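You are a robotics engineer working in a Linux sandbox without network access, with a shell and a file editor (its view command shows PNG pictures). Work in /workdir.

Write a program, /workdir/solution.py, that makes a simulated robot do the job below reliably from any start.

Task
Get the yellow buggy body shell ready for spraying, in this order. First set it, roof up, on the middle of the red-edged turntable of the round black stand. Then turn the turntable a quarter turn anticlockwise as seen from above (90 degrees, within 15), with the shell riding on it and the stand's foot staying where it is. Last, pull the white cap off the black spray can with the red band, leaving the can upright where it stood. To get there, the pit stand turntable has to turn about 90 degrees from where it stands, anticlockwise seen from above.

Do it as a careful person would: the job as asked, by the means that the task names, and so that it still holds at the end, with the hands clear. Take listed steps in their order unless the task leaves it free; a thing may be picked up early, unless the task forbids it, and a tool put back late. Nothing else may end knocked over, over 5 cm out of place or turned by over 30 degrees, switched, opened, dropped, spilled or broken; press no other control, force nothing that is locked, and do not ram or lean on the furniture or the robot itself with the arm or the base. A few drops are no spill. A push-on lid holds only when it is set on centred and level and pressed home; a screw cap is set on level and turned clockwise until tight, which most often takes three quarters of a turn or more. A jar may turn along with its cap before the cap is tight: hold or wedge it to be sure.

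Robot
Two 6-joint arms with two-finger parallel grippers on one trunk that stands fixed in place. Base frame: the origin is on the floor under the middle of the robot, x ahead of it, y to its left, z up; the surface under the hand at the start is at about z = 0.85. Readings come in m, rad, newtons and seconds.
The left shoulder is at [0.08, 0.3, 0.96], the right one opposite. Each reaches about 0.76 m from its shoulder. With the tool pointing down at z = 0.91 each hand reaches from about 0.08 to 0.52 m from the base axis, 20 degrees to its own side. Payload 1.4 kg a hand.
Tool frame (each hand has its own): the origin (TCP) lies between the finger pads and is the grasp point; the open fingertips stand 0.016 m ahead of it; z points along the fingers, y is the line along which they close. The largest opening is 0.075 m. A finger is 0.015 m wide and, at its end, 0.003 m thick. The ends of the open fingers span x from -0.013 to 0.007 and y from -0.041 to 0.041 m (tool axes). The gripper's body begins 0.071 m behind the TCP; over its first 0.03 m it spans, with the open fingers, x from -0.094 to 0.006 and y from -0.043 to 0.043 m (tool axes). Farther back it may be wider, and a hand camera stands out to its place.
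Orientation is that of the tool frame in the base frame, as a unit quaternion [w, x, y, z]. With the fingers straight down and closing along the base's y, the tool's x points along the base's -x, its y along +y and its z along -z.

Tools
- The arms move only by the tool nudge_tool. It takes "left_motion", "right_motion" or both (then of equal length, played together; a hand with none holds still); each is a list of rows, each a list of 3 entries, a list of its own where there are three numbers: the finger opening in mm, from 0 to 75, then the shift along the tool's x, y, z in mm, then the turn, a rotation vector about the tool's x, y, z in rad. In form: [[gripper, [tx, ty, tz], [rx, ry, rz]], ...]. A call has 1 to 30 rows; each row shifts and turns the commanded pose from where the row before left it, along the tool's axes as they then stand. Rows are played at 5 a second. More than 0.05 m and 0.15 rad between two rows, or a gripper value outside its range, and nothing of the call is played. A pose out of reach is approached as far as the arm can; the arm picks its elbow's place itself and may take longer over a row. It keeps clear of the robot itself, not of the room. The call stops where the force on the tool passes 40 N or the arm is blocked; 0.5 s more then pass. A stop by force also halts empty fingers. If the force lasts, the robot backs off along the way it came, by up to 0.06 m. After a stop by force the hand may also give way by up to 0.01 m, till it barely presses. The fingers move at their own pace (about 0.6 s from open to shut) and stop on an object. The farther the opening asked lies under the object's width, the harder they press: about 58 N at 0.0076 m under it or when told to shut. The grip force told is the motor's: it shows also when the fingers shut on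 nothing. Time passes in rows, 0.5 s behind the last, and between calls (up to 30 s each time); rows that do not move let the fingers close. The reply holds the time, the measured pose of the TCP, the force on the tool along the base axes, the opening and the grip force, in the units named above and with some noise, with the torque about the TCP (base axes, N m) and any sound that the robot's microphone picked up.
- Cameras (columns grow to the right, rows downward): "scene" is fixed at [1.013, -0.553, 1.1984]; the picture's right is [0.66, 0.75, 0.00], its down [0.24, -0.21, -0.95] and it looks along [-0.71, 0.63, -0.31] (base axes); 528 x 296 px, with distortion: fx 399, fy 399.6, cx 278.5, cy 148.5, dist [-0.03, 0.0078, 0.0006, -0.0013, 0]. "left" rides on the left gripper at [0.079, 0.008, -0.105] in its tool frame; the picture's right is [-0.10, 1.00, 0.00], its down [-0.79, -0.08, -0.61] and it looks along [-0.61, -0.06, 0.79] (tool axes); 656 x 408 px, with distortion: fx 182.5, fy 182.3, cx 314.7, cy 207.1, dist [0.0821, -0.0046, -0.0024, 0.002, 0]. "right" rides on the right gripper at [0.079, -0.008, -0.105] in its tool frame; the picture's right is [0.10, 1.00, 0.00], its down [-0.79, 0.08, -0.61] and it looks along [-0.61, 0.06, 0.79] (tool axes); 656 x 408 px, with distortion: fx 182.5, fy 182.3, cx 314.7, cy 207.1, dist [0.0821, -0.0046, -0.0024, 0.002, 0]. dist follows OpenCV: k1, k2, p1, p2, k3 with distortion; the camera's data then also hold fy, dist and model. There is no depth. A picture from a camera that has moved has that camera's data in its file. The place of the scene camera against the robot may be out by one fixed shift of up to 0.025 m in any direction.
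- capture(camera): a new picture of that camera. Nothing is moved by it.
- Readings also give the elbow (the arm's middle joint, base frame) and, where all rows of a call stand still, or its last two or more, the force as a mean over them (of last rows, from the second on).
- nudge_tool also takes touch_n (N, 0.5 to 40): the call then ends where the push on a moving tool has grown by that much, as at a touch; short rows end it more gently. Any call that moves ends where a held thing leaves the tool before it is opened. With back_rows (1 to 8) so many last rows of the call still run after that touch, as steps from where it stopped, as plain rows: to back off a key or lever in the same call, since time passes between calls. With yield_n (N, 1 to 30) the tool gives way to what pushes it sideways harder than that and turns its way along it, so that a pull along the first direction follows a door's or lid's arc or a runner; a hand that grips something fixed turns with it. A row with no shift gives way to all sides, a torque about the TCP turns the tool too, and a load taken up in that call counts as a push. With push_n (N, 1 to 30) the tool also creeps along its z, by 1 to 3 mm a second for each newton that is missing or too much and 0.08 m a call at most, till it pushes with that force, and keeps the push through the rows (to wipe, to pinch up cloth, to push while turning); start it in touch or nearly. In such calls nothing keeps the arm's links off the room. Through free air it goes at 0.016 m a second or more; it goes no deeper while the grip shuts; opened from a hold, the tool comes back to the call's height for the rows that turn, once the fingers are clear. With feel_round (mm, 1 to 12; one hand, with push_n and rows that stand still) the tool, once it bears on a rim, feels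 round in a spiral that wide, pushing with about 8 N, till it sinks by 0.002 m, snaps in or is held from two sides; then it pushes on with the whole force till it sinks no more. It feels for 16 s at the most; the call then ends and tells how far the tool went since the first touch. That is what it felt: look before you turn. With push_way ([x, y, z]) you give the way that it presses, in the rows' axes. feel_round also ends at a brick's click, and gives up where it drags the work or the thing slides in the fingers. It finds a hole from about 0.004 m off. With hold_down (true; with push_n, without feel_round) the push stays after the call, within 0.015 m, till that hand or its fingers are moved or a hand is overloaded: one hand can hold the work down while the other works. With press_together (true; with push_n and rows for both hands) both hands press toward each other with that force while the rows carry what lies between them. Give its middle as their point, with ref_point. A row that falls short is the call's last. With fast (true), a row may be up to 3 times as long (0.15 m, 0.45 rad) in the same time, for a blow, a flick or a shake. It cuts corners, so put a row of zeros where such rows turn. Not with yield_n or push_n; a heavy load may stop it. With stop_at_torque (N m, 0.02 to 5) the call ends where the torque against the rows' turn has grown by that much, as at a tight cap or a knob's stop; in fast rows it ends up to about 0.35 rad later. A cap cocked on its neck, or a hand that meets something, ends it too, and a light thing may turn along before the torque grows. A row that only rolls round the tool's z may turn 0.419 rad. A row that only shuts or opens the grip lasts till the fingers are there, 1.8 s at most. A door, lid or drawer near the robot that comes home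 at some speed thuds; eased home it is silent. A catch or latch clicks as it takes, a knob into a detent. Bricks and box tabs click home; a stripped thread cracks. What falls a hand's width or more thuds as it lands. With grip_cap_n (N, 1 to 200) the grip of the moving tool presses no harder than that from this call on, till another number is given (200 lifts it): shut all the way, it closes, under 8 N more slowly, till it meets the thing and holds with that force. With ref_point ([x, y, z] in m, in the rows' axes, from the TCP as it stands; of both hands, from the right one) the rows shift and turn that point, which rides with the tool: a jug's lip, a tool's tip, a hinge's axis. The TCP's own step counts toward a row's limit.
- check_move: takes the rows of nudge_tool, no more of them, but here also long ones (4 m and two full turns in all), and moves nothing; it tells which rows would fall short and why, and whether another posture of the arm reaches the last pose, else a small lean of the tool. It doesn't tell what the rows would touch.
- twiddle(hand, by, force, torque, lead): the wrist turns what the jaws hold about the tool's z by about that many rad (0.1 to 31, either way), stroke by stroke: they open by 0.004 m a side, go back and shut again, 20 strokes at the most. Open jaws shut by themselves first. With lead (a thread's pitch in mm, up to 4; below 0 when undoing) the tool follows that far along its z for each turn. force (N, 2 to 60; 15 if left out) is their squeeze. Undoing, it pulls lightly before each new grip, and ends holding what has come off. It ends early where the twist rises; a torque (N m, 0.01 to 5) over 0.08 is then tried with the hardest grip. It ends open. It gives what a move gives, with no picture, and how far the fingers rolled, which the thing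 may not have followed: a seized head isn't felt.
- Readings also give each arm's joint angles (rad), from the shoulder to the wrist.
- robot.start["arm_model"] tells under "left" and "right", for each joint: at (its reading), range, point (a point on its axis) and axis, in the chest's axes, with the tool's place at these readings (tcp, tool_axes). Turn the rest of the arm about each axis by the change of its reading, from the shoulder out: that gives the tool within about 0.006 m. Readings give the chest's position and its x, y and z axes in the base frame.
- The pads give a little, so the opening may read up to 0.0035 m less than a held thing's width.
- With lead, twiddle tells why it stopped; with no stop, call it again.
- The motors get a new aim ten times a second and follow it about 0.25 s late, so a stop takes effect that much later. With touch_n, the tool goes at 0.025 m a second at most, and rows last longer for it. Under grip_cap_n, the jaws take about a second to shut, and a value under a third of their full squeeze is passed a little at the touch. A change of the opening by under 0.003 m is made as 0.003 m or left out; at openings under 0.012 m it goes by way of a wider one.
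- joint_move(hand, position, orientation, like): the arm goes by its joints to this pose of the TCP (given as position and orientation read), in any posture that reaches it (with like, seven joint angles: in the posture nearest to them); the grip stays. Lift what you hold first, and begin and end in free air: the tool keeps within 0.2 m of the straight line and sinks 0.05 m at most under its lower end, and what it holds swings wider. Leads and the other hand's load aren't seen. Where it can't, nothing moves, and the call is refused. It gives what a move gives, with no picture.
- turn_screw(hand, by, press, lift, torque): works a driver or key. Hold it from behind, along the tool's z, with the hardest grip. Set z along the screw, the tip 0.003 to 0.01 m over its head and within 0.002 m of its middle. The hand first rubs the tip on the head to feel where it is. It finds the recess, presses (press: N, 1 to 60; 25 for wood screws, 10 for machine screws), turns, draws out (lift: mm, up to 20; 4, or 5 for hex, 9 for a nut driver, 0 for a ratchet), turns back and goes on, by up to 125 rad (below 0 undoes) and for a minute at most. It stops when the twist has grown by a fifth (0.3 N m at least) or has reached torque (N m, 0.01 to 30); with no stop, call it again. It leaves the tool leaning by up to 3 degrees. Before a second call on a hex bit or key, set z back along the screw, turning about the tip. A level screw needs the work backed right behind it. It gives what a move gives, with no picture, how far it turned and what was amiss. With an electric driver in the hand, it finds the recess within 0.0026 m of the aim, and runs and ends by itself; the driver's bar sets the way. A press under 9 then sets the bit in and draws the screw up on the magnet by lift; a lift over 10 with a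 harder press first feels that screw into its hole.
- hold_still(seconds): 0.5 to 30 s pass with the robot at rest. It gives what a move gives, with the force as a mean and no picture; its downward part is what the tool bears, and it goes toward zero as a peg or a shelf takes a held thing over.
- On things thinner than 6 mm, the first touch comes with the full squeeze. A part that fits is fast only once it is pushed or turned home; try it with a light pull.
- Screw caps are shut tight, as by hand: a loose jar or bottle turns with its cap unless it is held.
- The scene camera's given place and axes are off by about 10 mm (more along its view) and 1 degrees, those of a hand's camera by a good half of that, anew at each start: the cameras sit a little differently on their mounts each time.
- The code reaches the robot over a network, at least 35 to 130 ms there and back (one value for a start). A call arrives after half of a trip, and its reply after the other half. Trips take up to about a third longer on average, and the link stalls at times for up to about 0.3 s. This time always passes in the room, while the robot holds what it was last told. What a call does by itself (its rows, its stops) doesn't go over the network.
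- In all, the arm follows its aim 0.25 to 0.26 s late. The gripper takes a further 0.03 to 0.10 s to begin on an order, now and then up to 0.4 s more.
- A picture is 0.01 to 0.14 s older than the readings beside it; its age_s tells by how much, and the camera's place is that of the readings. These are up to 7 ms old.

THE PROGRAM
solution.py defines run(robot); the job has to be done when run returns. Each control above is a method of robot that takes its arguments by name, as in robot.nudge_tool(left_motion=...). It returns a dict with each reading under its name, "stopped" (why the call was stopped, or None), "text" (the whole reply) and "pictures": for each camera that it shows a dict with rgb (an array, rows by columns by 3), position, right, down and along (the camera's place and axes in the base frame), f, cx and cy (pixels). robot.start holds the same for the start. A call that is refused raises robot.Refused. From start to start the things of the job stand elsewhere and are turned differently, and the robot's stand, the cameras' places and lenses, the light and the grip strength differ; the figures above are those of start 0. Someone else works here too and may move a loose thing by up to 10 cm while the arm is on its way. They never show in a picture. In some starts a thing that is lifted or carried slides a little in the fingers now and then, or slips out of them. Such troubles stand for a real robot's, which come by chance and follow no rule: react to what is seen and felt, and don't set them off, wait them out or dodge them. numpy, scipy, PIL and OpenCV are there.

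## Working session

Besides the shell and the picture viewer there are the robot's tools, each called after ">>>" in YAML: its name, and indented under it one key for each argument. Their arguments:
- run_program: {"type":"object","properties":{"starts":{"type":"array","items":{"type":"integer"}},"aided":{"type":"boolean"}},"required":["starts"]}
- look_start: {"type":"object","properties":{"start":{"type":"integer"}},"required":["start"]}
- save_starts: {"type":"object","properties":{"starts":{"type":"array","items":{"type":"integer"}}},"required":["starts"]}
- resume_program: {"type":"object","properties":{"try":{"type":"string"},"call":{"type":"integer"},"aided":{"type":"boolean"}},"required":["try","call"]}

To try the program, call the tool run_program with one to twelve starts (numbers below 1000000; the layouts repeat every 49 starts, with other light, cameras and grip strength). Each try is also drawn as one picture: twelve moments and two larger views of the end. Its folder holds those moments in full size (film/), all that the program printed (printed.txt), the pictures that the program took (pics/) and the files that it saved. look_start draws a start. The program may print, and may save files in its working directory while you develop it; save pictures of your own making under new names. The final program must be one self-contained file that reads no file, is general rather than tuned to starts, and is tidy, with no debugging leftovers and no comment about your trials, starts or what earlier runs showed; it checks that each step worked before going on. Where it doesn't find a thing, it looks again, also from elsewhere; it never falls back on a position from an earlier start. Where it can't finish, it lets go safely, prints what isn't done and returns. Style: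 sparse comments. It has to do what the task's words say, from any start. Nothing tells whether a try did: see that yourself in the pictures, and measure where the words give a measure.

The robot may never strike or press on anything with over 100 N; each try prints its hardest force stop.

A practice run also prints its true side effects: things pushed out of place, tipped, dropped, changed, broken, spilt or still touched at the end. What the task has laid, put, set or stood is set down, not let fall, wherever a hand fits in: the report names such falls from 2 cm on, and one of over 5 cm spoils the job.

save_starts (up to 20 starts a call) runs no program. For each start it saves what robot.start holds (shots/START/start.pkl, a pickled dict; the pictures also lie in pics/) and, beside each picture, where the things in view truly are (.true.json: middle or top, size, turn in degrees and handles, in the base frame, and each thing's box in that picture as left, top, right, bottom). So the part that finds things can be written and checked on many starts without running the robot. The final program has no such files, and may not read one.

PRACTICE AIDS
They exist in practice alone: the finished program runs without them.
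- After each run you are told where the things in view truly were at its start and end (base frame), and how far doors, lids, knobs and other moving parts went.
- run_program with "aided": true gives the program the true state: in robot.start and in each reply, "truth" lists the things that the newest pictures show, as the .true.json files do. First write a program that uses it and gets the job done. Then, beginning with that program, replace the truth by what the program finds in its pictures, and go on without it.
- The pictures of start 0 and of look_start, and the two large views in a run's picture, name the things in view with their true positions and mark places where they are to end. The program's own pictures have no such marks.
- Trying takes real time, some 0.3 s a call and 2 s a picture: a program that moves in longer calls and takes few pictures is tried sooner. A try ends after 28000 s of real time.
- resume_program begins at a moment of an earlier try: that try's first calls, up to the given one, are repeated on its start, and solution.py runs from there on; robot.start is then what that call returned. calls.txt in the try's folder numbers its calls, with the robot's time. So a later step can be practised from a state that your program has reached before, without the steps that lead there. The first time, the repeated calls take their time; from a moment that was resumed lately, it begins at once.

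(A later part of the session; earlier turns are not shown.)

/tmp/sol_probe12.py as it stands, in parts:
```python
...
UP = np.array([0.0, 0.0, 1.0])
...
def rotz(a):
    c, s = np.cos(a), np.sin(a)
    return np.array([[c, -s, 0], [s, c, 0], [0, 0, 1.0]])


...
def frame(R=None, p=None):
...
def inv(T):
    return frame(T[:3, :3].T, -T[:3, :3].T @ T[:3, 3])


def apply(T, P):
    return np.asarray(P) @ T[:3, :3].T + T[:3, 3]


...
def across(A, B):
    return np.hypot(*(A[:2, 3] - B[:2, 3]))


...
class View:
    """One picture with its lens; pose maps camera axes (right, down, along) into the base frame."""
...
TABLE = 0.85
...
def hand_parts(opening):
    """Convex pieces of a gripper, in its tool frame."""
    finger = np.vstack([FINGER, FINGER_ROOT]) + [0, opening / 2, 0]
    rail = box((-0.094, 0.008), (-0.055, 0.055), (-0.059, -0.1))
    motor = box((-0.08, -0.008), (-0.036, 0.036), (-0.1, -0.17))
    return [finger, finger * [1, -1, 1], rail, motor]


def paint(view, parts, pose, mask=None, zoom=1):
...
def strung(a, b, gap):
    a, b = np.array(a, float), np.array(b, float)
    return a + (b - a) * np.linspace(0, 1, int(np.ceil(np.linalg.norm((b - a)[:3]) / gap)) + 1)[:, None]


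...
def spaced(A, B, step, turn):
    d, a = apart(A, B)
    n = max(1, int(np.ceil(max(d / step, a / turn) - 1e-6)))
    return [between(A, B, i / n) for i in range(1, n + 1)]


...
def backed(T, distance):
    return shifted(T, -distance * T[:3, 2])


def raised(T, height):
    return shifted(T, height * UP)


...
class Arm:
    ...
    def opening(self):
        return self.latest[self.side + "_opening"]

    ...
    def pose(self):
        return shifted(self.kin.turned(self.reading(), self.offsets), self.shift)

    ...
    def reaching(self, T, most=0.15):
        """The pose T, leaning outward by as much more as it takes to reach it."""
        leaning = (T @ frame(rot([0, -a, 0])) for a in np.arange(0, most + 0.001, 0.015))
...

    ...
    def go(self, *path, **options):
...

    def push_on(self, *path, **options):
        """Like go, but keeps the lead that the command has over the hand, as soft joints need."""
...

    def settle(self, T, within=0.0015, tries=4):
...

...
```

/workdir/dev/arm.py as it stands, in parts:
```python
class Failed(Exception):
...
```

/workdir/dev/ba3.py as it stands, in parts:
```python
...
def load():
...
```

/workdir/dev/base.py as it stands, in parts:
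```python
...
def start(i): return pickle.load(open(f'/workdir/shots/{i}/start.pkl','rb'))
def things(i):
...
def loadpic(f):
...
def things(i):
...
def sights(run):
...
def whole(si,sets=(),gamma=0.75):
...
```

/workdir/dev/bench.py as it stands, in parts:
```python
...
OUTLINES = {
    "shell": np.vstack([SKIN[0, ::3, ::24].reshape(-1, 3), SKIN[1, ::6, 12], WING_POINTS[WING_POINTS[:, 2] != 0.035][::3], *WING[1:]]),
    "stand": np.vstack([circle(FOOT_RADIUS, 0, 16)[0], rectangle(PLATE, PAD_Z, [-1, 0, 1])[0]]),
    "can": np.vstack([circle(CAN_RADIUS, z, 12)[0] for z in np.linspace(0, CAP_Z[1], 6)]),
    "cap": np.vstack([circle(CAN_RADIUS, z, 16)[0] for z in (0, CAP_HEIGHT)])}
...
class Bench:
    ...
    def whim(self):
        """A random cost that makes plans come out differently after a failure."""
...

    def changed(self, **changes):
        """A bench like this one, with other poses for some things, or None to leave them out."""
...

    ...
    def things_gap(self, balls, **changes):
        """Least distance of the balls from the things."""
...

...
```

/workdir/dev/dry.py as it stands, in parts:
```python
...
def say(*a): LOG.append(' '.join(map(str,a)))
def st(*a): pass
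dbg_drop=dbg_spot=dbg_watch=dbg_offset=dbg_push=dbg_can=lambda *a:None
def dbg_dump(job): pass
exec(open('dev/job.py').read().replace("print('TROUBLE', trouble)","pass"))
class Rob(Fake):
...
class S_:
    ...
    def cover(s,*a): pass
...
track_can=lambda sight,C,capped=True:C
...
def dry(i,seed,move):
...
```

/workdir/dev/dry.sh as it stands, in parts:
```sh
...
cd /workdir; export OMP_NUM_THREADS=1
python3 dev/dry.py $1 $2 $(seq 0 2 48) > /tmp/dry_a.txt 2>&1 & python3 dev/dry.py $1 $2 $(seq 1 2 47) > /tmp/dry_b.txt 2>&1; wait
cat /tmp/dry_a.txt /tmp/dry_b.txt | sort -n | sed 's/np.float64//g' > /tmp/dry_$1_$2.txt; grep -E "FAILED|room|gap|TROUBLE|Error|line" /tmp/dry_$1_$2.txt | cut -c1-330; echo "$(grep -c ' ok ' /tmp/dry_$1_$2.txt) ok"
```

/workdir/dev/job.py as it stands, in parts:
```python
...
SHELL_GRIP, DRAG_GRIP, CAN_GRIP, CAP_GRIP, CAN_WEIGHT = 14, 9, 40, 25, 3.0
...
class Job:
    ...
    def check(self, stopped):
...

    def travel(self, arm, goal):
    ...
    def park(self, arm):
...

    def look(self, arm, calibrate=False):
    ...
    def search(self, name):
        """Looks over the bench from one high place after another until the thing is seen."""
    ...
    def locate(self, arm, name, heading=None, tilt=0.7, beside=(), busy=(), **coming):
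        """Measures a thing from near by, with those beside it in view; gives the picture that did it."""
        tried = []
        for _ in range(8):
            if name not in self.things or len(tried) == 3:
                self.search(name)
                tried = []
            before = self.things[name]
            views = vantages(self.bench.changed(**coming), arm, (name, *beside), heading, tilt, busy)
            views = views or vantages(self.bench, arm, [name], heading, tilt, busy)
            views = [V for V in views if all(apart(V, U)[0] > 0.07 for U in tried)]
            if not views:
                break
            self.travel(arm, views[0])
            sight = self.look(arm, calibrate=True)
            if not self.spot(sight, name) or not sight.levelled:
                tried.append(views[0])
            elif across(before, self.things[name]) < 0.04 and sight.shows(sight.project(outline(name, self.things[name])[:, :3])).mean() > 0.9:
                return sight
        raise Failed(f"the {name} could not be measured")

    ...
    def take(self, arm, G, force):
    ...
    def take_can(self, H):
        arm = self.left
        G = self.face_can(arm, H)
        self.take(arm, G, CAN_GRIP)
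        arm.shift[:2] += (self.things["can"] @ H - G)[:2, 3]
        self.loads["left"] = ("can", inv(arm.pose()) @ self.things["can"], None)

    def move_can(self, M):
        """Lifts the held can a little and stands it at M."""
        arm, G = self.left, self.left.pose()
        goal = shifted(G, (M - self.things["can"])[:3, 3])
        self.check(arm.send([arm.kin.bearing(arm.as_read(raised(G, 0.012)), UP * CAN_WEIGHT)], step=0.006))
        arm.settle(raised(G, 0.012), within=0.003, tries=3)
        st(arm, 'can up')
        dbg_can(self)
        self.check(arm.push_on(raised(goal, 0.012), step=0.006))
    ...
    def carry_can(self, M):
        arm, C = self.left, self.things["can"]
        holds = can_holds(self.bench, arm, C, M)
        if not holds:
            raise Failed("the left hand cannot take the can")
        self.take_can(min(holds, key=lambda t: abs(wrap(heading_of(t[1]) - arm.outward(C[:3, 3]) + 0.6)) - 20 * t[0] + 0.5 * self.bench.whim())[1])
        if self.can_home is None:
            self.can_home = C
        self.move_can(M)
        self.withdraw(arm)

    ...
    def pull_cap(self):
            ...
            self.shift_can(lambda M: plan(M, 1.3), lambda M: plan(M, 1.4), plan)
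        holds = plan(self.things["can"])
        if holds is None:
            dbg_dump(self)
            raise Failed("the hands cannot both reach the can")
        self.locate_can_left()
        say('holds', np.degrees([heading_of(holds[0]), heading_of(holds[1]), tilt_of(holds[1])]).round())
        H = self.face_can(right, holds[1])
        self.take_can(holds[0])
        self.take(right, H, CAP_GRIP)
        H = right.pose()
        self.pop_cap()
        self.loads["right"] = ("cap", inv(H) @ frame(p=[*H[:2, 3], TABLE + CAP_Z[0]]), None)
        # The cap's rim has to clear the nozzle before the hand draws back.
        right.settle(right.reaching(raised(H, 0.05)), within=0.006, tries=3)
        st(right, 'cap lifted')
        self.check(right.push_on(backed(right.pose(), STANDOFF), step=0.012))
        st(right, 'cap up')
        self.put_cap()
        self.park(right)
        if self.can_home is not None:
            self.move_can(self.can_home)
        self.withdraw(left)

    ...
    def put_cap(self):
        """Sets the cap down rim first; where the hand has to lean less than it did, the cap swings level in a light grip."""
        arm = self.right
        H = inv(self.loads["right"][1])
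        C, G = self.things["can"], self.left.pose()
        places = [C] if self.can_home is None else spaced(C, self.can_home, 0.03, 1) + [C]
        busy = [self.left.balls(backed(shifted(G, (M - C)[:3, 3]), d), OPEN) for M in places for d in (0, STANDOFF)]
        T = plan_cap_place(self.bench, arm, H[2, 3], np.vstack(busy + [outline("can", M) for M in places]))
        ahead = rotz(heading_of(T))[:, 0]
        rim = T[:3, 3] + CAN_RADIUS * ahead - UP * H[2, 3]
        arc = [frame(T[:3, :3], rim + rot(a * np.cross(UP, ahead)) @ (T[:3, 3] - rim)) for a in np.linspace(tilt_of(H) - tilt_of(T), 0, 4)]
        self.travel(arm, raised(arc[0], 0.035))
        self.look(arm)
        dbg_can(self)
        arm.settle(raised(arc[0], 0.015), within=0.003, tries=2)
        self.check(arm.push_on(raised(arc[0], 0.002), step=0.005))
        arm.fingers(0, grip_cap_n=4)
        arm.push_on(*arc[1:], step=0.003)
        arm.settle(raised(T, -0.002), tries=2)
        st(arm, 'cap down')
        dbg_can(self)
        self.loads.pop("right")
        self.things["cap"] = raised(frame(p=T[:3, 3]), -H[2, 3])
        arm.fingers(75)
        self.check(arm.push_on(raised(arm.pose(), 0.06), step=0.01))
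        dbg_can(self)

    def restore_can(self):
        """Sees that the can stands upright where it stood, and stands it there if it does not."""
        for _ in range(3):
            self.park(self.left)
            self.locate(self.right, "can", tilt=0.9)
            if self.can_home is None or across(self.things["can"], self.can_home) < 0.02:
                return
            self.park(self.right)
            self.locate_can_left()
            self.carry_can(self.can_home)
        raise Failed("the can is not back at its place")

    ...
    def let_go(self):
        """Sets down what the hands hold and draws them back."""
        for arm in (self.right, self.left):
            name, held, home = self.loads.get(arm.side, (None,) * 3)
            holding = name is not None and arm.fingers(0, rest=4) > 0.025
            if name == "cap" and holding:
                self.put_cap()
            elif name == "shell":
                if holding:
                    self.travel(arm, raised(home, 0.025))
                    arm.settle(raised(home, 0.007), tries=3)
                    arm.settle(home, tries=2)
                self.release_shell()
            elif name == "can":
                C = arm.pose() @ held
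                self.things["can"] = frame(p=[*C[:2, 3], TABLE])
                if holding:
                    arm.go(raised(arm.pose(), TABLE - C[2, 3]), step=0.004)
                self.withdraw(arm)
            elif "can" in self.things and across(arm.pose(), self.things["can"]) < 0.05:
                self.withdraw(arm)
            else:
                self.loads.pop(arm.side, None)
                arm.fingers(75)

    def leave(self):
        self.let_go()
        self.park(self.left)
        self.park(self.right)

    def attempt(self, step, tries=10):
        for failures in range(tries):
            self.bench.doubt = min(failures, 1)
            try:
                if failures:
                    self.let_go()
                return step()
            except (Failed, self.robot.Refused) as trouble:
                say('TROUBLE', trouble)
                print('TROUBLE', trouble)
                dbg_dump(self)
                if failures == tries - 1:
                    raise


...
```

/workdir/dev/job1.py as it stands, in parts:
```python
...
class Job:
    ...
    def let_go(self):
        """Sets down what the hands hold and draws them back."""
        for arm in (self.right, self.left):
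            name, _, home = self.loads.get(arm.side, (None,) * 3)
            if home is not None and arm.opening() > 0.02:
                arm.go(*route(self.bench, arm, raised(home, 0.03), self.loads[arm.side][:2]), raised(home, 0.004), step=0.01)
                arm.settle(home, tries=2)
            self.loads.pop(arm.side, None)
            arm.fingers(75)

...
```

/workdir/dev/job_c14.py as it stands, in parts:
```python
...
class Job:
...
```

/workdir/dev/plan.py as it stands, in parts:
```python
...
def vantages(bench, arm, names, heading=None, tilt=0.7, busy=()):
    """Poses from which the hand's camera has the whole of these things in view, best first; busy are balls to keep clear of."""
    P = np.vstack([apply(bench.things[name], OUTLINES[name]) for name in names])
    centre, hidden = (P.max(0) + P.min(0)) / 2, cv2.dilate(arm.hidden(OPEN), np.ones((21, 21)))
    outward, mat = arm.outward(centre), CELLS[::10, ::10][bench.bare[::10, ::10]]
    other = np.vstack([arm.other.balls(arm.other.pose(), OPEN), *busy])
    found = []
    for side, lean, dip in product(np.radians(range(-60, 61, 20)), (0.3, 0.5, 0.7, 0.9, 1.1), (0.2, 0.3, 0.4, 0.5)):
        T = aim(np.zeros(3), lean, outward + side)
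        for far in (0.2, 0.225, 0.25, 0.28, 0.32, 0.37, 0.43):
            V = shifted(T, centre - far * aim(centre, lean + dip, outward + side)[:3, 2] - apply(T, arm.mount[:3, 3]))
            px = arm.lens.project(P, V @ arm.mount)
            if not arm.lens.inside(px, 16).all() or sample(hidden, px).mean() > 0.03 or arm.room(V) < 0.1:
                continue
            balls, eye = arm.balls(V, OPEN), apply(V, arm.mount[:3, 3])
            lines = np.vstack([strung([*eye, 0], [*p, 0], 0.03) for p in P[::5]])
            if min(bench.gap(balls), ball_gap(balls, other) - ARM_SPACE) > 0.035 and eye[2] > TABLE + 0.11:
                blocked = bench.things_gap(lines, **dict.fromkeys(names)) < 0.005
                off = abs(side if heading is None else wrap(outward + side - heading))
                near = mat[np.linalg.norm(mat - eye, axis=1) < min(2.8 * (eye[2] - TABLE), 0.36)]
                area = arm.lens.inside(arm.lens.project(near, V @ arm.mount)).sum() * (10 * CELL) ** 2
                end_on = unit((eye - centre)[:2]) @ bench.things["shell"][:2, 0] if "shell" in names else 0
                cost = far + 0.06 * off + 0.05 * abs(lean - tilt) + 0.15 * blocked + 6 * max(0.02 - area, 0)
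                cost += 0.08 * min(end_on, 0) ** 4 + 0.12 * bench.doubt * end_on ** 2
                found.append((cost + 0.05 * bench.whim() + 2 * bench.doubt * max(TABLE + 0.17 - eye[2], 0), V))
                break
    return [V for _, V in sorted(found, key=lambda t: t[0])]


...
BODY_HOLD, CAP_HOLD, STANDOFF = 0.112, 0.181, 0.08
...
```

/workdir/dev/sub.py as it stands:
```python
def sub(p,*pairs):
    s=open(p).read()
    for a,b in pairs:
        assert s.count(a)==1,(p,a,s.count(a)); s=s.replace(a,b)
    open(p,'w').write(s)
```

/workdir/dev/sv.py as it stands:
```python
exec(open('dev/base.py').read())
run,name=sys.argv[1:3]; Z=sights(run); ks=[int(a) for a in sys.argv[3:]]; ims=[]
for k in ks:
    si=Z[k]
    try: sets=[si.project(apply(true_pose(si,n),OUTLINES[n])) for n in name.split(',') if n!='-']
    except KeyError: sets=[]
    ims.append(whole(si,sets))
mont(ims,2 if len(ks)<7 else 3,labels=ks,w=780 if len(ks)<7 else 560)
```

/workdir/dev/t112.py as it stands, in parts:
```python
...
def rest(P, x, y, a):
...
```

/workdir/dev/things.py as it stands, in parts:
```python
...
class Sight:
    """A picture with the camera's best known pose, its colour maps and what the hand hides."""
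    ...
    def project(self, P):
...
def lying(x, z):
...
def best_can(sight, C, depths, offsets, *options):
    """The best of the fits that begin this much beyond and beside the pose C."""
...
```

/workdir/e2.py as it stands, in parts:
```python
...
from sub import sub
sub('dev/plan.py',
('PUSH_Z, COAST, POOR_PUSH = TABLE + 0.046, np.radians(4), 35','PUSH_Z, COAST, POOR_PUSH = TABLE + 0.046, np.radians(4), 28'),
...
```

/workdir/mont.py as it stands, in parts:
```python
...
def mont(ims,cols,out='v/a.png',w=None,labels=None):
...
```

```bash
cd /workdir; export OMP_NUM_THREADS=1; ls runs/067_start2025/film; awk -F'[ :]+' '1' runs/067_start2025/calls.txt | grep -n "19[4-9]\.[0-9]\|20[0-9]\.[0-9]" | cut -c1-260 | head -20; grep -h "^cap lifted\|^cap up" runs/067*/log.txt | cut -c1-120; python3 dev/sv.py 067_start2025 - 19 22
```

```text
00_0s.png
01_21s.png
02_45s.png
03_59s.png
04_75s.png
05_94s.png
06_111s.png
07_140s.png
08_169s.png
09_188s.png
10_223s.png
11_258s.png
121:121 194.6 s nudge_tool
122:122 195.9 s nudge_tool
123:123 197.9 s nudge_tool
124:124 199.1 s nudge_tool
125:125 200.1 s nudge_tool
126:126 201.1 s nudge_tool
127:127 203.1 s nudge_tool
128:128 207.7 s nudge_tool
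129:129 207.8 s capture
130:130 209.4 s nudge_tool
cap lifted right t 373.8 p [0.5393 0.2086 1.0797] lead [ 0.7  3.  -3.8] F [3.3 2.8 2.1] op 0.0647 
cap up right t 375.8 p [0.5128 0.1388 1.0907] lead [-2.9 -0.  -0.7] F [5.2 4.3 2.3] op 0.0647 
cap lifted right t 230.5 p [0.5025 0.2407 1.0755] lead [ 0.9  3.4 -9.2] F [ 0.1 -0.1  1.6] op 0.064 
cap up right t 232.5 p [0.4773 0.1838 1.059 ] lead [  0.  -14.6  21.6] F [11.1 14.9 -3.5] op 0.064 
cap lifted right t 269.4 p [0.4944 0.1196 1.0833] lead [  5.5   2.3 -11. ] F [0.1 0.2 2.7] op 0.064 
cap up right t 271.5 p [0.4589 0.0696 1.114 ] lead [ 1.5 -2.7  1.5] F [ 0.5  1.  -0.3] op 0.064 
cap lifted right t 401.4 p [0.4389 0.2602 1.0804] lead [ 3.8 -0.3  0.4] F [-7.5 -9.7 -4.4] op 0.0646 
cap up right t 403.4 p [0.4224 0.1879 1.093 ] lead [ 1.4 -2.9 10. ] F [4.2 7.2 2.1] op 0.0646 
cap lifted right t 201.1 p [0.4455 0.2589 1.0842] lead [ 0.6  1.5 -8.8] F [-2.7 -3.1  0.4] op 0.0641 
cap up right t 203.1 p [0.433  0.2014 1.0664] lead [  6.6 -19.4  22.1] F [ 9.7 16.6 -0.9] op 0.0644 
cap lifted right t 232.9 p [0.5355 0.1234 1.0812] lead [-0.1  1.5 -8.4] F [2.4 2.1 2.7] op 0.0642 
cap up right t 234.8 p [0.5026 0.062  1.1019] lead [-0.7 -0.9  6.2] F [7.8 4.6 4.1] op 0.0642 
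cap lifted right t 265.0 p [0.4937 0.266  1.0843] lead [-0.9 -2.3  3.9] F [9.6 9.7 1.8] op 0.0636 
cap up right t 267.0 p [0.4823 0.1885 1.0769] lead [-1.1 -4.   9.9] F [6.6 6.  1.4] op 0.0636 
cap lifted right t 270.9 p [0.5913 0.1166 1.08  ] lead [ 0.2  2.1 -4.4] F [1.9 0.4 2.4] op 0.0642 
cap up right t 272.9 p [0.5528 0.0535 1.0856] lead [-1.9 -0.5 10.1] F [-0.3  0.9 -1.1] op 0.064 
cap lifted right t 164.0 p [0.5219 0.1563 1.0855] lead [ -0.8   2.8 -11.5] F [ 0.8 -0.5  1.6] op 0.0647 
cap up right t 165.9 p [0.4897 0.0932 1.0945] lead [-0.4 -2.3  7.1] F [6.  5.7 4.4] op 0.0647 
cap lifted right t 190.7 p [0.4516 0.124  1.0846] lead [ 1.8 -0.1 -2.9] F [-7.8 -5.8 -6. ] op 0.064 
cap up right t 192.7 p [0.4307 0.0644 1.1225] lead [-3.  -2.8  2.1] F [5.1 3.9 4. ] op 0.064 
```

View /workdir/runs/067_start2025/film.png

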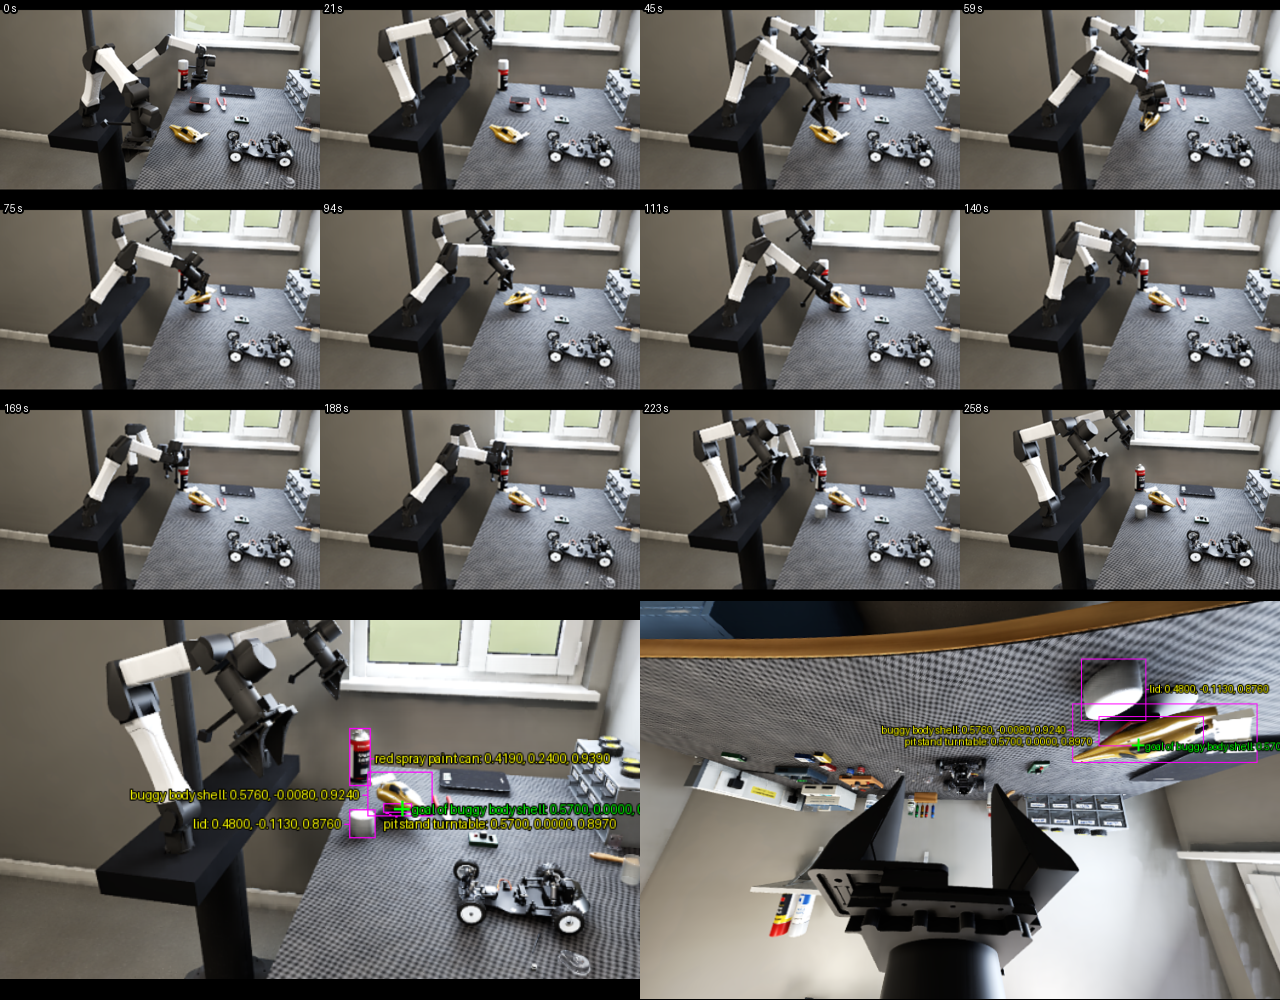

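```bash
cd /workdir; export OMP_NUM_THREADS=1; python3 - <<'E'
import sys; sys.path.insert(0,'dev')
from sub import sub
sub('dev/job.py',
("""        tried = []
        for _ in range(8):
            if name not in self.things or len(tried) == 3:
                self.search(name)
                tried = []
""","""        tried = []
        for _ in range(8):
            if name not in self.things or len(tried) == 3:
                self.search(name)
                tried = []
"""),
("""            if not views:
                break
            self.travel(arm, views[0])
            sight = self.look(arm, calibrate=True)
""","""            if not views:
                self.search(name)
                tried = []
                continue
            self.travel(arm, views[0])
            sight = self.look(arm, calibrate=True)
"""),
("""        self.loads["left"] = ("can", inv(arm.pose()) @ self.things["can"], None)
""","""        self.loads["left"] = ("can", inv(arm.pose()) @ self.things["can"], None)
        if self.can_home is None:
            self.can_home = self.things["can"]

    def feel_can(self):
        \"\"\"Notes where the left hand holds the can; gives how high above the mat that is.\"\"\"
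        x, y, z = (self.left.pose() @ self.loads["left"][1])[:3, 3]
        self.things["can"] = frame(p=[x, y, TABLE])
        return z - TABLE
"""),
("""        if self.can_home is None:
            self.can_home = C
        self.move_can(M)
""","""        self.move_can(M)
"""),
("""        # The cap's rim has to clear the nozzle before the hand draws back.
        right.settle(right.reaching(raised(H, 0.05)), within=0.006, tries=3)
        st(right, 'cap lifted')
        self.check(right.push_on(backed(right.pose(), STANDOFF), step=0.012))
        st(right, 'cap up')
        self.put_cap()
        self.park(right)
        if self.can_home is not None:
            self.move_can(self.can_home)
""","""        # The cap's rim has to stay clear of the nozzle, and the soft joints sag as the hand begins to draw back.
        for back, up in ((0, 0.05), (0.015, 0.065), (0.035, 0.075), (STANDOFF, 0.075)):
            right.settle(right.reaching(raised(backed(H, back), up)), within=0.007, tries=3)
            st(right, f'cap up {back} {1000 * (right.pose() - H)[2, 3]:.0f}')
        self.feel_can()
        self.put_cap()
        self.park(right)
        if across(self.things["can"], self.can_home) > 0.012:
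            self.move_can(self.can_home)
"""),
("""        self.take_can(holds[0])
        self.take(right, H, CAP_GRIP)
""","""        self.take_can(holds[0])
        dbg_relook(self, H @ inv(holds[1]))
        self.take(right, H, CAP_GRIP)
"""),
("""        places = [C] if self.can_home is None else spaced(C, self.can_home, 0.03, 1) + [C]
""","""        places = spaced(C, self.can_home, 0.03, 1) + [C]
"""),
("""            if self.can_home is None or across(self.things["can"], self.can_home) < 0.02:
""","""            if across(self.things["can"], self.can_home) < 0.02:
"""),
("""                C = arm.pose() @ held
                self.things["can"] = frame(p=[*C[:2, 3], TABLE])
                if holding:
                    arm.go(raised(arm.pose(), TABLE - C[2, 3]), step=0.004)
""","""                height = self.feel_can()
                if holding:
                    arm.go(raised(arm.pose(), -height), step=0.004)
"""),
("""            name, held, home = self.loads.get(arm.side, (None,) * 3)
""","""            name, _, home = self.loads.get(arm.side, (None,) * 3)
"""),
("""        self.let_go()
        self.park(self.left)
        self.park(self.right)
""","""        self.let_go()
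        if self.things:
            for arm in sorted((self.left, self.right), key=lambda arm: self.bench.whim()):
                self.park(arm)
"""),
("""                if failures:
                    self.let_go()
                return step()
""","""                if failures:
                    self.leave()
                return step()
"""))
sub('dev/plan.py',
("""            lines = np.vstack([strung([*eye, 0], [*p, 0], 0.03) for p in P[::5]])
""",""),
("""                blocked = bench.things_gap(lines, **dict.fromkeys(names)) < 0.005
""","""                blocked = np.mean([rest.things_gap(strung([*eye, 0], [*p, 0], 0.03)) < 0.005 for p in P[::5]])
"""),
("0.15 * blocked +","0.3 * np.sqrt(blocked) +"),
("""    found = []
    for side, lean, dip in""","""    found, rest = [], bench.changed(**dict.fromkeys(names))
    for side, lean, dip in"""))
open('dev/dbg.py','a').write('''def dbg_relook(job, C):
    sight = job.look(job.right)
    sight.cover(hand_parts(job.left.opening()), job.left.pose())
    F = track_can(sight, C)
    axes = rotz(np.arctan2(*(C - sight.pose)[1::-1, 3]))
    say('  relook', None if F is None else ((1000 * (apply(F, UP * CAP_HOLD) - C[:3, 3]) @ axes)[:2].round(1), np.degrees(F[:3, 2] @ axes)[:2].round(1)))
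''')
sub('dev/dry.py',("dbg_drop=dbg_spot","dbg_relook=dbg_drop=dbg_spot"))
E
cat dev/probe18.py; cat mk.sh; cat dev/dry.sh; grep -n "102\.\|10[3-9]\.[0-9]" runs/067_start2030/calls.txt | head; ls shots | tr '\n' ' '
```

```text
_run = run
def run(robot):
    s = pickle.load(open('/workdir/shots/2019/start.pkl', 'rb'))
    now = dict(robot.start); pics = {}
    for c in ('left', 'right'):
        r = robot.capture(camera=c); pics[c] = r['pictures'][c]
    robot.start = {**s, **{k: v for k, v in now.items() if k != 'pictures'}, **{k: v for k, v in r.items() if k != 'pictures'}, 'pictures': pics}
    init = Job.__init__
    def new(self, robot):
        init(self, robot); self.unturned = lying([0.57, -0.05, 0], TABLE); self.pushed = True
        self.things['stand'] = lying([0.572, -0.049, np.radians(85)], TABLE); self.bench.eyes['stand'] = np.array([0.4, -0.2, 1.05])
    Job.__init__ = new
    _run(robot)
#!/bin/bash
cd /workdir
{ printf 'import re\nfrom copy import copy\nfrom functools import cached_property, partial\nfrom itertools import product, takewhile\nimport cv2\nfrom scipy.spatial.distance import cdist\nfrom scipy.ndimage import binary_fill_holes, gaussian_filter1d\nfrom scipy.spatial import cKDTree\n'; for f in kin cam weave edges hand body things arm bench plan dbg "$@"; do cat dev/$f.py; printf '\n\n'; done; } > solution.py
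python3 -m py_compile solution.py
#!/bin/bash
cd /workdir; export OMP_NUM_THREADS=1
python3 dev/dry.py $1 $2 $(seq 0 2 48) > /tmp/dry_a.txt 2>&1 & python3 dev/dry.py $1 $2 $(seq 1 2 47) > /tmp/dry_b.txt 2>&1; wait
cat /tmp/dry_a.txt /tmp/dry_b.txt | sort -n | sed 's/np.float64//g' > /tmp/dry_$1_$2.txt; grep -E "FAILED|room|gap|TROUBLE|Error|line" /tmp/dry_$1_$2.txt | cut -c1-330; echo "$(grep -c ' ok ' /tmp/dry_$1_$2.txt) ok"
46:46 102.2 s nudge_tool
47:47 103.6 s nudge_tool
48:48 105.2 s nudge_tool
49:49 106.5 s nudge_tool
50:50 107.5 s nudge_tool
51:51 109.6 s nudge_tool
52:52 109.7 s capture
0 1 10 11 12 13 14 15 16 17 18 19 2 20 2019 21 22 23 24 25 26 27 28 29 3 30 31 32 33 34 35 36 37 38 39 4 40 41 42 43 44 45 46 47 48 49 5 50 51 52 53 54 55 56 57 58 59 6 7 8 9 
```

```bash
cd /workdir; export OMP_NUM_THREADS=1; python3 - <<'E'
import sys; sys.path.insert(0,'dev')
from sub import sub
sub('dev/job.py',
("""        self.feel_can()
        self.put_cap()
""","""        if right.opening() < 0.05:
            self.cap_off = False
            raise Failed("the cap slipped out of the fingers")
        self.feel_can()
        self.put_cap()
"""))
E
dev/dry.sh 4 -; grep -n -A14 "^def restore" dev/base.py; sed -n 48,62p dev/arm.py
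```

```text
9  ok 177s cpu 11 gap ((-0.005), 'left', ['survey', 'rise']) ['plan None drag']
16  ok 170s cpu 8 gap ((0.002), 'left', ['survey', 'rise']) 
49 ok
85:def restore(run,tag):
86-    d=glob.glob(f'/workdir/runs/{run}*')[0]; z=pickle.load(open(f'{d}/dump_{tag}.pkl','rb')); B,L,R=world(int(d.split('start')[1])%49)
87-    B.__dict__.update(z['bench']); L.latest.update(z['latest'])
88-    for A in (L,R): A.__dict__.update(z[A.side])
89-    return B,L,R,z
90-def load_item(o):
91-    run,k,f,z=o; v=View(loadpic(f)); si=Sight(v,z['pose'],cv2.dilate(paint(v,hand_parts(z['opening']),z['mount']),np.ones((7,7))),z['levelled']); si.z=z; return si
LEVEL_SPREAD = np.r_[0.0016, np.radians([0.3, 0.3, 0.3])]


class Arm:
    """One arm. Its poses are true ones: the readings, put right by what its camera has seen of the mat."""

    def __init__(self, robot, side, latest):
        self.robot, self.side, self.latest, self.other = robot, side, latest, None
        start = robot.start
        self.kin = Kinematics(start["arm_model"][side], frame(np.array(start["chest axes"]).T, start["chest position"]))
        self.command = self.reading()
        self.grip = min(75.0, 1000 * self.opening() + 1)
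        self.offsets, self.shift = np.zeros(7), np.zeros(3)
        self.clues, self.spread = [], np.diag(READING_SPREAD ** 2)
        self.lens = View(start["pictures"][side])
```

>>> save_starts:
  starts: [2029,2030]

```text
shots/2029: start.pkl, pics/000_scene.true.json, pics/000_right.true.json, pics/000_left.true.json
shots/2030: start.pkl, pics/000_scene.true.json, pics/000_right.true.json, pics/000_left.true.json
```

```bash
cd /workdir; export OMP_NUM_THREADS=1; cat > dev/probe19.py <<'E'
_run = run
def run(robot):
    RUN, START, TAG = '067_start2030', 2030, 2
    s = pickle.load(open(f'/workdir/shots/{START}/start.pkl', 'rb')); z = pickle.load(open(f'/workdir/runs/{RUN}/dump_{TAG}.pkl', 'rb'))
    now = dict(robot.start); pics = {}
    for c in ('left', 'right'):
        r = robot.capture(camera=c); pics[c] = r['pictures'][c]
    robot.start = {**s, **{k: v for k, v in now.items() if k != 'pictures'}, **{k: v for k, v in r.items() if k != 'pictures'}, 'pictures': pics}
    def survey(self):
        self.bench.__dict__.update(z['bench'])
        for A in (self.left, self.right): A.__dict__.update(z[A.side])
        self.unturned = self.things['stand']; self.agreeing = [self.right, self.left]; self.can_spread = 0.004 ** 2 * np.eye(2)
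    Job.survey = survey
    set_shell, first = Job.set_shell, [1]
    def once(self):
        if first: first.pop(); raise Failed('probe')
        set_shell(self)
    Job.set_shell = once
    _run(robot)
E
./mk.sh job probe19; grep -n capture runs/067_start2030/calls.txt | sed -n 10,14p
```

```text
52:52 109.7 s capture
54:54 122.2 s capture
56:56 142.7 s capture
58:58 145.9 s capture
62:62 151.0 s capture
```

>>> resume_program:
  try: "067_start2030"
  call: 58

```text
start 2030: the program crashed; ended at 146 s after 2 calls; force stops 0; side effects: none; picture: runs/069_start2030/film.png
truly, at the start (base frame, m): buggy body shell middle [0.55, -0.249, 0.872], turned 177.0 degrees; pit stand top top [0.57, -0.05, 0.902], turned -90.0 degrees; pit stand turntable middle [0.57, -0.05, 0.897], turned to -0.0 degrees (shut 0.0, open 360.0); red spray paint can middle [0.499, 0.082, 0.939], turned 7.0 degrees; lid middle [0.499, 0.082, 1.023], turned 7.0 degrees; pit stand middle [0.57, -0.05, 0.871], turned -90.0 degrees; kitchen scale tare button middle [0.704, 0.185, 0.869], slid to -0.0 (shut 0.0, open 0.002); ribbed front wheel middle [0.738, -0.352, 0.877], turned -3.0 degrees; front suspension arm middle [0.736, -0.386, 0.875], turned to -0.1 degrees (shut -2.0, open 11.0); front suspension arm middle [0.738, -0.463, 0.875], turned to -0.1 degrees (shut -2.0, open 11.0); steering bellcrank middle [0.764, -0.414, 0.872], turned to -0.0 degrees (shut -25.0, open 25.0); steering bellcrank middle [0.765, -0.434, 0.872], turned to -0.0 degrees (shut -25.0, open 25.0); tie rod middle [0.755, -0.468, 0.877], slid to -0.0 (shut -0.007, open 0.007); ribbed front wheel middle [0.74, -0.5, 0.877], turned 0.0 degrees; servo tester switch middle [0.772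, -0.161, 0.868], slid to 0.0 (shut 0.0, open 0.008); kitchen scale middle [0.79, 0.24, 0.859], turned -90.0 degrees
truly, at the end (base frame, m): buggy body shell middle [0.544, -0.136, 0.905], turned -27.0 degrees; pit stand top top [0.57, -0.05, 0.902], turned -89.0 degrees; pit stand turntable middle [0.57, -0.05, 0.897], turned to 0.6 degrees (shut 0.0, open 360.0); red spray paint can middle [0.499, 0.082, 0.939], turned 7.0 degrees; lid middle [0.499, 0.082, 1.023], turned 7.0 degrees; pit stand middle [0.57, -0.05, 0.871], turned -90.0 degrees; ribbed front wheel middle [0.738, -0.352, 0.877], turned -3.0 degrees; pliers middle [0.688, 0.008, 0.858], turned -84.0 degrees; front suspension arm middle [0.736, -0.386, 0.875], turned to -0.1 degrees (shut -2.0, open 11.0); servo tester switch middle [0.772, -0.161, 0.868], slid to 0.0 (shut 0.0, open 0.008); servo tester knob middle [0.789, -0.165, 0.872], turned to -0.0 degrees (shut -70.0, open 70.0); servo tester middle [0.79, -0.165, 0.86], turned -90.0 degrees; steering bellcrank middle [0.764, -0.414, 0.872], turned to -0.0 degrees (shut -25.0, open 25.0); front suspension arm middle [0.738, -0.463, 0.875], turned to -0.1 degrees (shut -2.0, open 11.0); steering bellcrank middle [0.765, -0.434, 0.872], turned to -0.0 degrees (shut -25.0, open 25.0); tie rod middle [0.755, -0.468, 0.877], slid to -0.0 (shut -0.007, open 0.007)
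truly, parts that move: pit stand turntable turns from 0 (shut) to 360 (open) degrees: -0 at the start, -0 to 0.6 on the way, 0.6 at the end; kitchen scale tare button slides from 0 (shut) to 2 (open) mm: -0 at the start, -0 to -0 on the way, -0 at the end; front suspension arm turns from -2 (shut) to 11 (open) degrees: -0.1 at the start, -0.1 to -0.1 on the way, -0.1 at the end; front suspension arm turns from -2 (shut) to 11 (open) degrees: -0.1 at the start, -0.1 to -0.1 on the way, -0.1 at the end; steering bellcrank turns from -25 (shut) to 25 (open) degrees: -0 at the start, -0 to -0 on the way, -0 at the end; steering bellcrank turns from -25 (shut) to 25 (open) degrees: -0 at the start, -0 to -0 on the way, -0 at the end; tie rod slides from -7 (shut) to 7 (open) mm: -0 at the start, -0 to -0 on the way, -0 at the end; servo tester switch slides from 0 (shut) to 8 (open) mm: 0 at the start, 0 to 0 on the way, 0 at the end
Traceback (most recent call last):
  File "solution.py", line 2388, in run
    _run(robot)
    ~~~~^^^^^^^
  File "solution.py", line 2360, in run
    job.attempt(steps[0][1])
    ~~~~~~~~~~~^^^^^^^^^^^^^
  File "solution.py", line 2343, in attempt
    return step()
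  File "solution.py", line 2381, in survey
    self.unturned = self.things['stand']; self.agreeing = [self.right, self.left]; self.can_spread = 0.004 ** 2 * np.eye(2)
                    ~~~~~~~~~~~^^^^^^^^^
KeyError: 'stand'
```

```bash
cd /workdir; sed -i "s/        self.bench.__dict__.update(z\['bench'\])/        self.bench.__dict__.update(z['bench']); self.things = self.bench.things/" dev/probe19.py; ./mk.sh job probe19
```

```text
(no output)
```

>>> resume_program:
  try: "067_start2030"
  call: 58

```text
start 2030: the program ran to its end; ended at 435 s after 156 calls; force stops 0; side effects: none; picture: runs/070_start2030/film.png
truly, at the start (base frame, m): buggy body shell middle [0.55, -0.249, 0.872], turned 177.0 degrees; pit stand top top [0.57, -0.05, 0.902], turned -90.0 degrees; pit stand turntable middle [0.57, -0.05, 0.897], turned to -0.0 degrees (shut 0.0, open 360.0); red spray paint can middle [0.499, 0.082, 0.939], turned 7.0 degrees; lid middle [0.499, 0.082, 1.023], turned 7.0 degrees; pit stand middle [0.57, -0.05, 0.871], turned -90.0 degrees; kitchen scale tare button middle [0.704, 0.185, 0.869], slid to -0.0 (shut 0.0, open 0.002); ribbed front wheel middle [0.738, -0.352, 0.877], turned -3.0 degrees; front suspension arm middle [0.736, -0.386, 0.875], turned to -0.1 degrees (shut -2.0, open 11.0); front suspension arm middle [0.738, -0.463, 0.875], turned to -0.1 degrees (shut -2.0, open 11.0); steering bellcrank middle [0.764, -0.414, 0.872], turned to -0.0 degrees (shut -25.0, open 25.0); steering bellcrank middle [0.765, -0.434, 0.872], turned to -0.0 degrees (shut -25.0, open 25.0); tie rod middle [0.755, -0.468, 0.877], slid to -0.0 (shut -0.007, open 0.007); ribbed front wheel middle [0.74, -0.5, 0.877], turned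 0.0 degrees; servo tester switch middle [0.772, -0.161, 0.868], slid to 0.0 (shut 0.0, open 0.008); kitchen scale middle [0.79, 0.24, 0.859], turned -90.0 degrees
truly, at the end (base frame, m): buggy body shell middle [0.582, -0.059, 0.924], turned 46.0 degrees; pit stand top top [0.57, -0.05, 0.902], turned -1.0 degrees; pit stand turntable middle [0.57, -0.05, 0.897], turned to 89.3 degrees (shut 0.0, open 360.0); red spray paint can middle [0.499, 0.082, 0.939], turned 7.0 degrees; lid middle [0.485, -0.178, 0.876], turned -38.0 degrees
truly, parts that move: pit stand turntable turns from 0 (shut) to 360 (open) degrees: -0 at the start, -0 to 89.3 on the way, 89.3 at the end; kitchen scale tare button slides from 0 (shut) to 2 (open) mm: -0 at the start, -0 to -0 on the way, -0 at the end; front suspension arm turns from -2 (shut) to 11 (open) degrees: -0.1 at the start, -0.1 to -0.1 on the way, -0.1 at the end; front suspension arm turns from -2 (shut) to 11 (open) degrees: -0.1 at the start, -0.1 to -0.1 on the way, -0.1 at the end; steering bellcrank turns from -25 (shut) to 25 (open) degrees: -0 at the start, -0 to -0 on the way, -0 at the end; steering bellcrank turns from -25 (shut) to 25 (open) degrees: -0 at the start, -0 to -0 on the way, -0 at the end; tie rod slides from -7 (shut) to 7 (open) mm: -0 at the start, -0 to -0 on the way, -0 at the end; servo tester switch slides from 0 (shut) to 8 (open) mm: 0 at the start, 0 to 0 on the way, 0 at the end
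TROUBLE probe
TROUBLE a move was stopped: stopped in row 7 (right hand): the held thing left the tool; the commanded pose is now the measured one
```

```bash
cd /workdir; grep -v "push err\|  back" runs/070_start2030/log.txt | cut -c1-150 | sed 's/miss \[.*//' | head -110
```

```text
===== the bench is not surveyed 145.9
===== the shell is not set on the turntable 145.9
TROUBLE probe
DUMP 1
#0 look right lev True area 0.026 True 
counts [[8, 17], [11, 18]] dyaw 0.0 match 0.52 265
  spot stand [ 0.5665 -0.0471  0.85  ] 0.4 
  spot can [0.498  0.0836 0.8504] 0.0 
  fused [0.4961 0.0817]
#1 look right lev True area 0.040 True 
  leaning 1.7 1.38
  spot shell [ 0.5479 -0.1295  0.8823] -121.9 
plan [  53. -130.] None
#2 look left lev True area 0.029 True 
counts [[21, 31], [20, 20]] dyaw -1.1 match 0.64 128
  spot stand [ 0.5621 -0.055   0.85  ] 0.4 
#3 look right lev False area 0.004 False 
follow share 0.65 shift [-2.  -3.8  1.9] 1.7
  spot shell [ 0.5456 -0.1266  0.8851] -120.2 
pinched dz -2.4 right t 197.9 p [ 0.5494 -0.1316  0.926 ] lead [ 2.9 -0.6 -0.6] F [-4.5  0.2 -0.6] op 0.0446 
   SEND right 200.3 lead [0. 0. 0.] 0.0 | stopped in row 7 (right hand): the held thing left the tool; the commanded pose is now the measured one
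TROUBLE a move was stopped: stopped in row 7 (right hand): the held thing left the tool; the commanded pose is now the measured one
DUMP 2
#4 look right lev True area 0.040 True 
  leaning 1.81 1.28
  spot shell [ 0.5362 -0.1136  0.8836] -119.6 
#5 look right lev False area 0.011 True 
counts [[6, 11], [12, 18]] dyaw 8.0 match 0.28 121
  spot stand [ 0.5639 -0.0484  0.85  ] 0.4 
#6 look right lev True area 0.026 True 
counts [[7, 10], [10, 15]] dyaw 1.7 match 0.38 162
  spot stand [ 0.5686 -0.048   0.85  ] 0.4 
  spot can [0.4999 0.0827 0.8505] 0.0 
  fused [0.4971 0.0817]
#7 look right lev True area 0.040 True 
  leaning 1.79 1.32
  spot shell [ 0.5367 -0.1127  0.8841] -119.8 
plan [  53. -130.] None
#8 look left lev True area 0.028 True 
counts [[18, 29], [15, 20]] dyaw 0.6 match 0.77 168
  spot stand [ 0.566  -0.0484  0.85  ] 0.7 
#9 look right lev False area 0.004 False 
follow share 0.64 shift [-0.6  0.2  0.5] 2.8
  spot shell [ 0.5372 -0.1125  0.8847] -116.9 
pinched dz -1.8 right t 268.4 p [ 0.537  -0.1138  0.9269] lead [ 0.1  1.6 -4.7] F [-2.1  0.1  1. ] op 0.0443 
#10 look right lev True area 0.023 True 
#11 look left lev True area 0.029 True 
  watch op 0.0443 share 0.61 [[15, 30], [17, 20]] stand [0.3 0.7] 
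  
above [0.2 0.5 6.2]
down2 [-0.6  0.8  1.3]
#12 look right lev True area 0.048 True 
  spot shell [ 0.5624 -0.0519  0.902 ] -132.1 
counts [[5, 11], [18, 19]] dyaw 2.3 match 0.62 138
  spot stand [ 0.5702 -0.044   0.85  ] 0.4 
  spot can [0.4979 0.0876 0.8515] 0.0 
  fused [0.4974 0.0848]
OFFSET [-11.    0.5]
===== the turntable is not turned 290.2
TURNED 0.0 next 86.0
costs 13.896122466558403 15.629104873626702 True
push right [60. 27. 27. 12. 12. 12. 12. 27. 27. 27.]
#13 look right lev False area 0.008 True 
  hover True [[8, 13], [2, 3]] [ 0.9 -5.6]
#14 look right lev True area 0.021 True 
  spot shell [ 0.5828 -0.0552  0.902 ] -41.6 
counts [[10, 18], [16, 18]] dyaw -2.9 match 0.91 366
  spot stand [ 0.5708 -0.0474  0.85  ] 89.5 
  spot can [0.5027 0.087  0.8493] 0.0 
  fused [0.4997 0.0848]
OFFSET [-14.2  -2.1]
TURNED 89.1 next 0.0
===== the cap is not off the can 325.1
#15 look right lev True area 0.013 True 
  spot can [0.5022 0.088  0.8498] 0.0 
#16 look left lev True area 0.031 True 
  spot can [0.5012 0.0886 0.8495] -0.0 
holds [-74.  61.  57.]
#17 look right lev True area 0.014 True 
  spot can [0.4968 0.0882 0.85  ] 0.0 
track [-5.5  0.2] lean [-0.2 -0.3]
#18 look right lev True area 0.014 True 
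  spot can [0.498  0.0904 0.85  ] 0.0 
track [1.2 2.3] lean [ 0.3 -0.5]
#19 look left lev False area 0.000 False 
  spot can [0.4999 0.0879 0.85  ] 0.0 
track [-2.3 -0.1] lean [-0.5 -0.7]
took left t 358.3 p [0.4999 0.0903 0.9626] lead [ 1.7 -0.8 -1.2] F [-2.2  2.   0.4] op 0.0652 
#20 look right lev True area 0.012 True 
  relook None
took right t 367.9 p [0.5013 0.0885 1.0315] lead [-2.1  6.1 -3. ] F [-3.5 -2.3  0.2] op 0.0644 
   SEND left 370.6 lead [-26.4   5.1 -68.7] 0.289 | 
press left t 370.6 p [0.5013 0.0906 0.9595] lead [-26.4   5.1 -68.7] F [ 0.9  0.8 12.3] op 0.0652 
   SEND right 372.7 lead [ 7.  10.1 44.1] 0.137 | 
pull 0 False right t 372.7 p [0.5031 0.0875 1.0337] lead [ 7.  10.1 44.1] F [ 3.4  2.9 -2.2] op 0.0644 
   SEND right 374.1 lead [ 0.7  3.  15.6] 0.044 | heard: pop
pull 0.08 True right t 374.1 p [0.5093 0.0946 1.0623] lead [ 0.7  3.  15.6] F [-1.3  0.2 -2.9] op 0.0644 
cap up 0 54 right t 378.7 p [0.5006 0.0878 1.0856] lead [-1.   3.9 -6.3] F [-4.9 -3.  -2.6] op 0.0644 
cap up 0.015 70 right t 381.1 p [0.4962 0.0781 1.1014] lead [-1.1  0.2  5.1] F [-0.5  0.6 -1.1] op 0.0644 
cap up 0.035 90 right t 383.0 p [0.488  0.0648 1.1218] lead [-2.7 -1.6  8.7] F [ 0.5  0.1 -2.2] op 0.0641 
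cap up 0.08 123 right t 385.0 p [0.469  0.0296 1.1542] lead [-4.2 -1.1  4. ] F [8.1 5.2 6.6] op 0.0641 
#21 look right lev True area 0.030 True 
cap down right t 395.4 p [ 0.4894 -0.1727  0.8839] lead [-5.8  0.  -9. ] F [0.4 0.7 2.4] op 0.0644 
===== the can is not seen upright at its place 410.6
#22 look right lev True area 0.015 True 
  spot can [0.5005 0.0896 0.8484] 0.0 
===== the shell is not seen in place at the end 419.6
#23 look right lev True area 0.037 True 
  spot shell [ 0.5872 -0.0547  0.902 ] -42.0 
counts [[1, 13], [15, 18]] dyaw 0.0 match 0.89 275
```

```bash
cd /workdir; export OMP_NUM_THREADS=1; ls runs/070_start2030/pics | tr '\n' ' ' | cut -c1-600; cat > dev/t7.py <<'E'
exec(open('dev/base.py').read())
Z=pickle.load(open('runs/070_start2030/sights.pkl','rb'))
fs=[f for f in sorted(glob.glob('runs/070_start2030/pics/*.png')) if 'scene' not in f][-len(Z):]
ims=[]
for k in (18,20):
    z=Z[k]; v=View(loadpic(fs[k])); si=Sight(v,z['pose'],cv2.dilate(paint(v,hand_parts(z['opening']),z['mount']),np.ones((7,7))),z['levelled'])
    C=lying([.498,.0904,0],TABLE)
    T,r,s=best_can(si,C,(0,),(0,-.006,.006),0.02,(14,9,6,4,3,3),True); print(apply(T,UP*.181),r,s.ravel())
    ims.append(whole(si,[si.project(apply(T,OUTLINES['can']))]))
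mont(ims,2,w=800)
E
python3 dev/t7.py
```

```text
077_right.json 077_right.png 078_left.json 078_left.png 079_right.json 079_right.png 086_right.json 086_right.png 088_right.json 088_right.png 091_left.json 091_left.png 093_right.json 093_right.png 113_right.json 113_right.png 116_right.json 116_right.png 118_right.json 118_right.png 120_right.json 120_right.png 123_left.json 123_left.png 125_right.json 125_right.png 138_right.json 138_right.png 141_left.json 141_left.png 152_right.json 152_right.png 156_right.json 156_right.png 179_right.json 179_right.png 182_right.json 182_right.png 184_left.json 184_left.png 187_right.json 187_right.png 1
[0.498  0.0905 1.027 ] [18  0  0] [7 7 0 0 8 8 8 8 8 8]
[0.4998 0.0866 1.0318] [18  0  0] [7 7 0 2 8 8 8 0 8 8]
```

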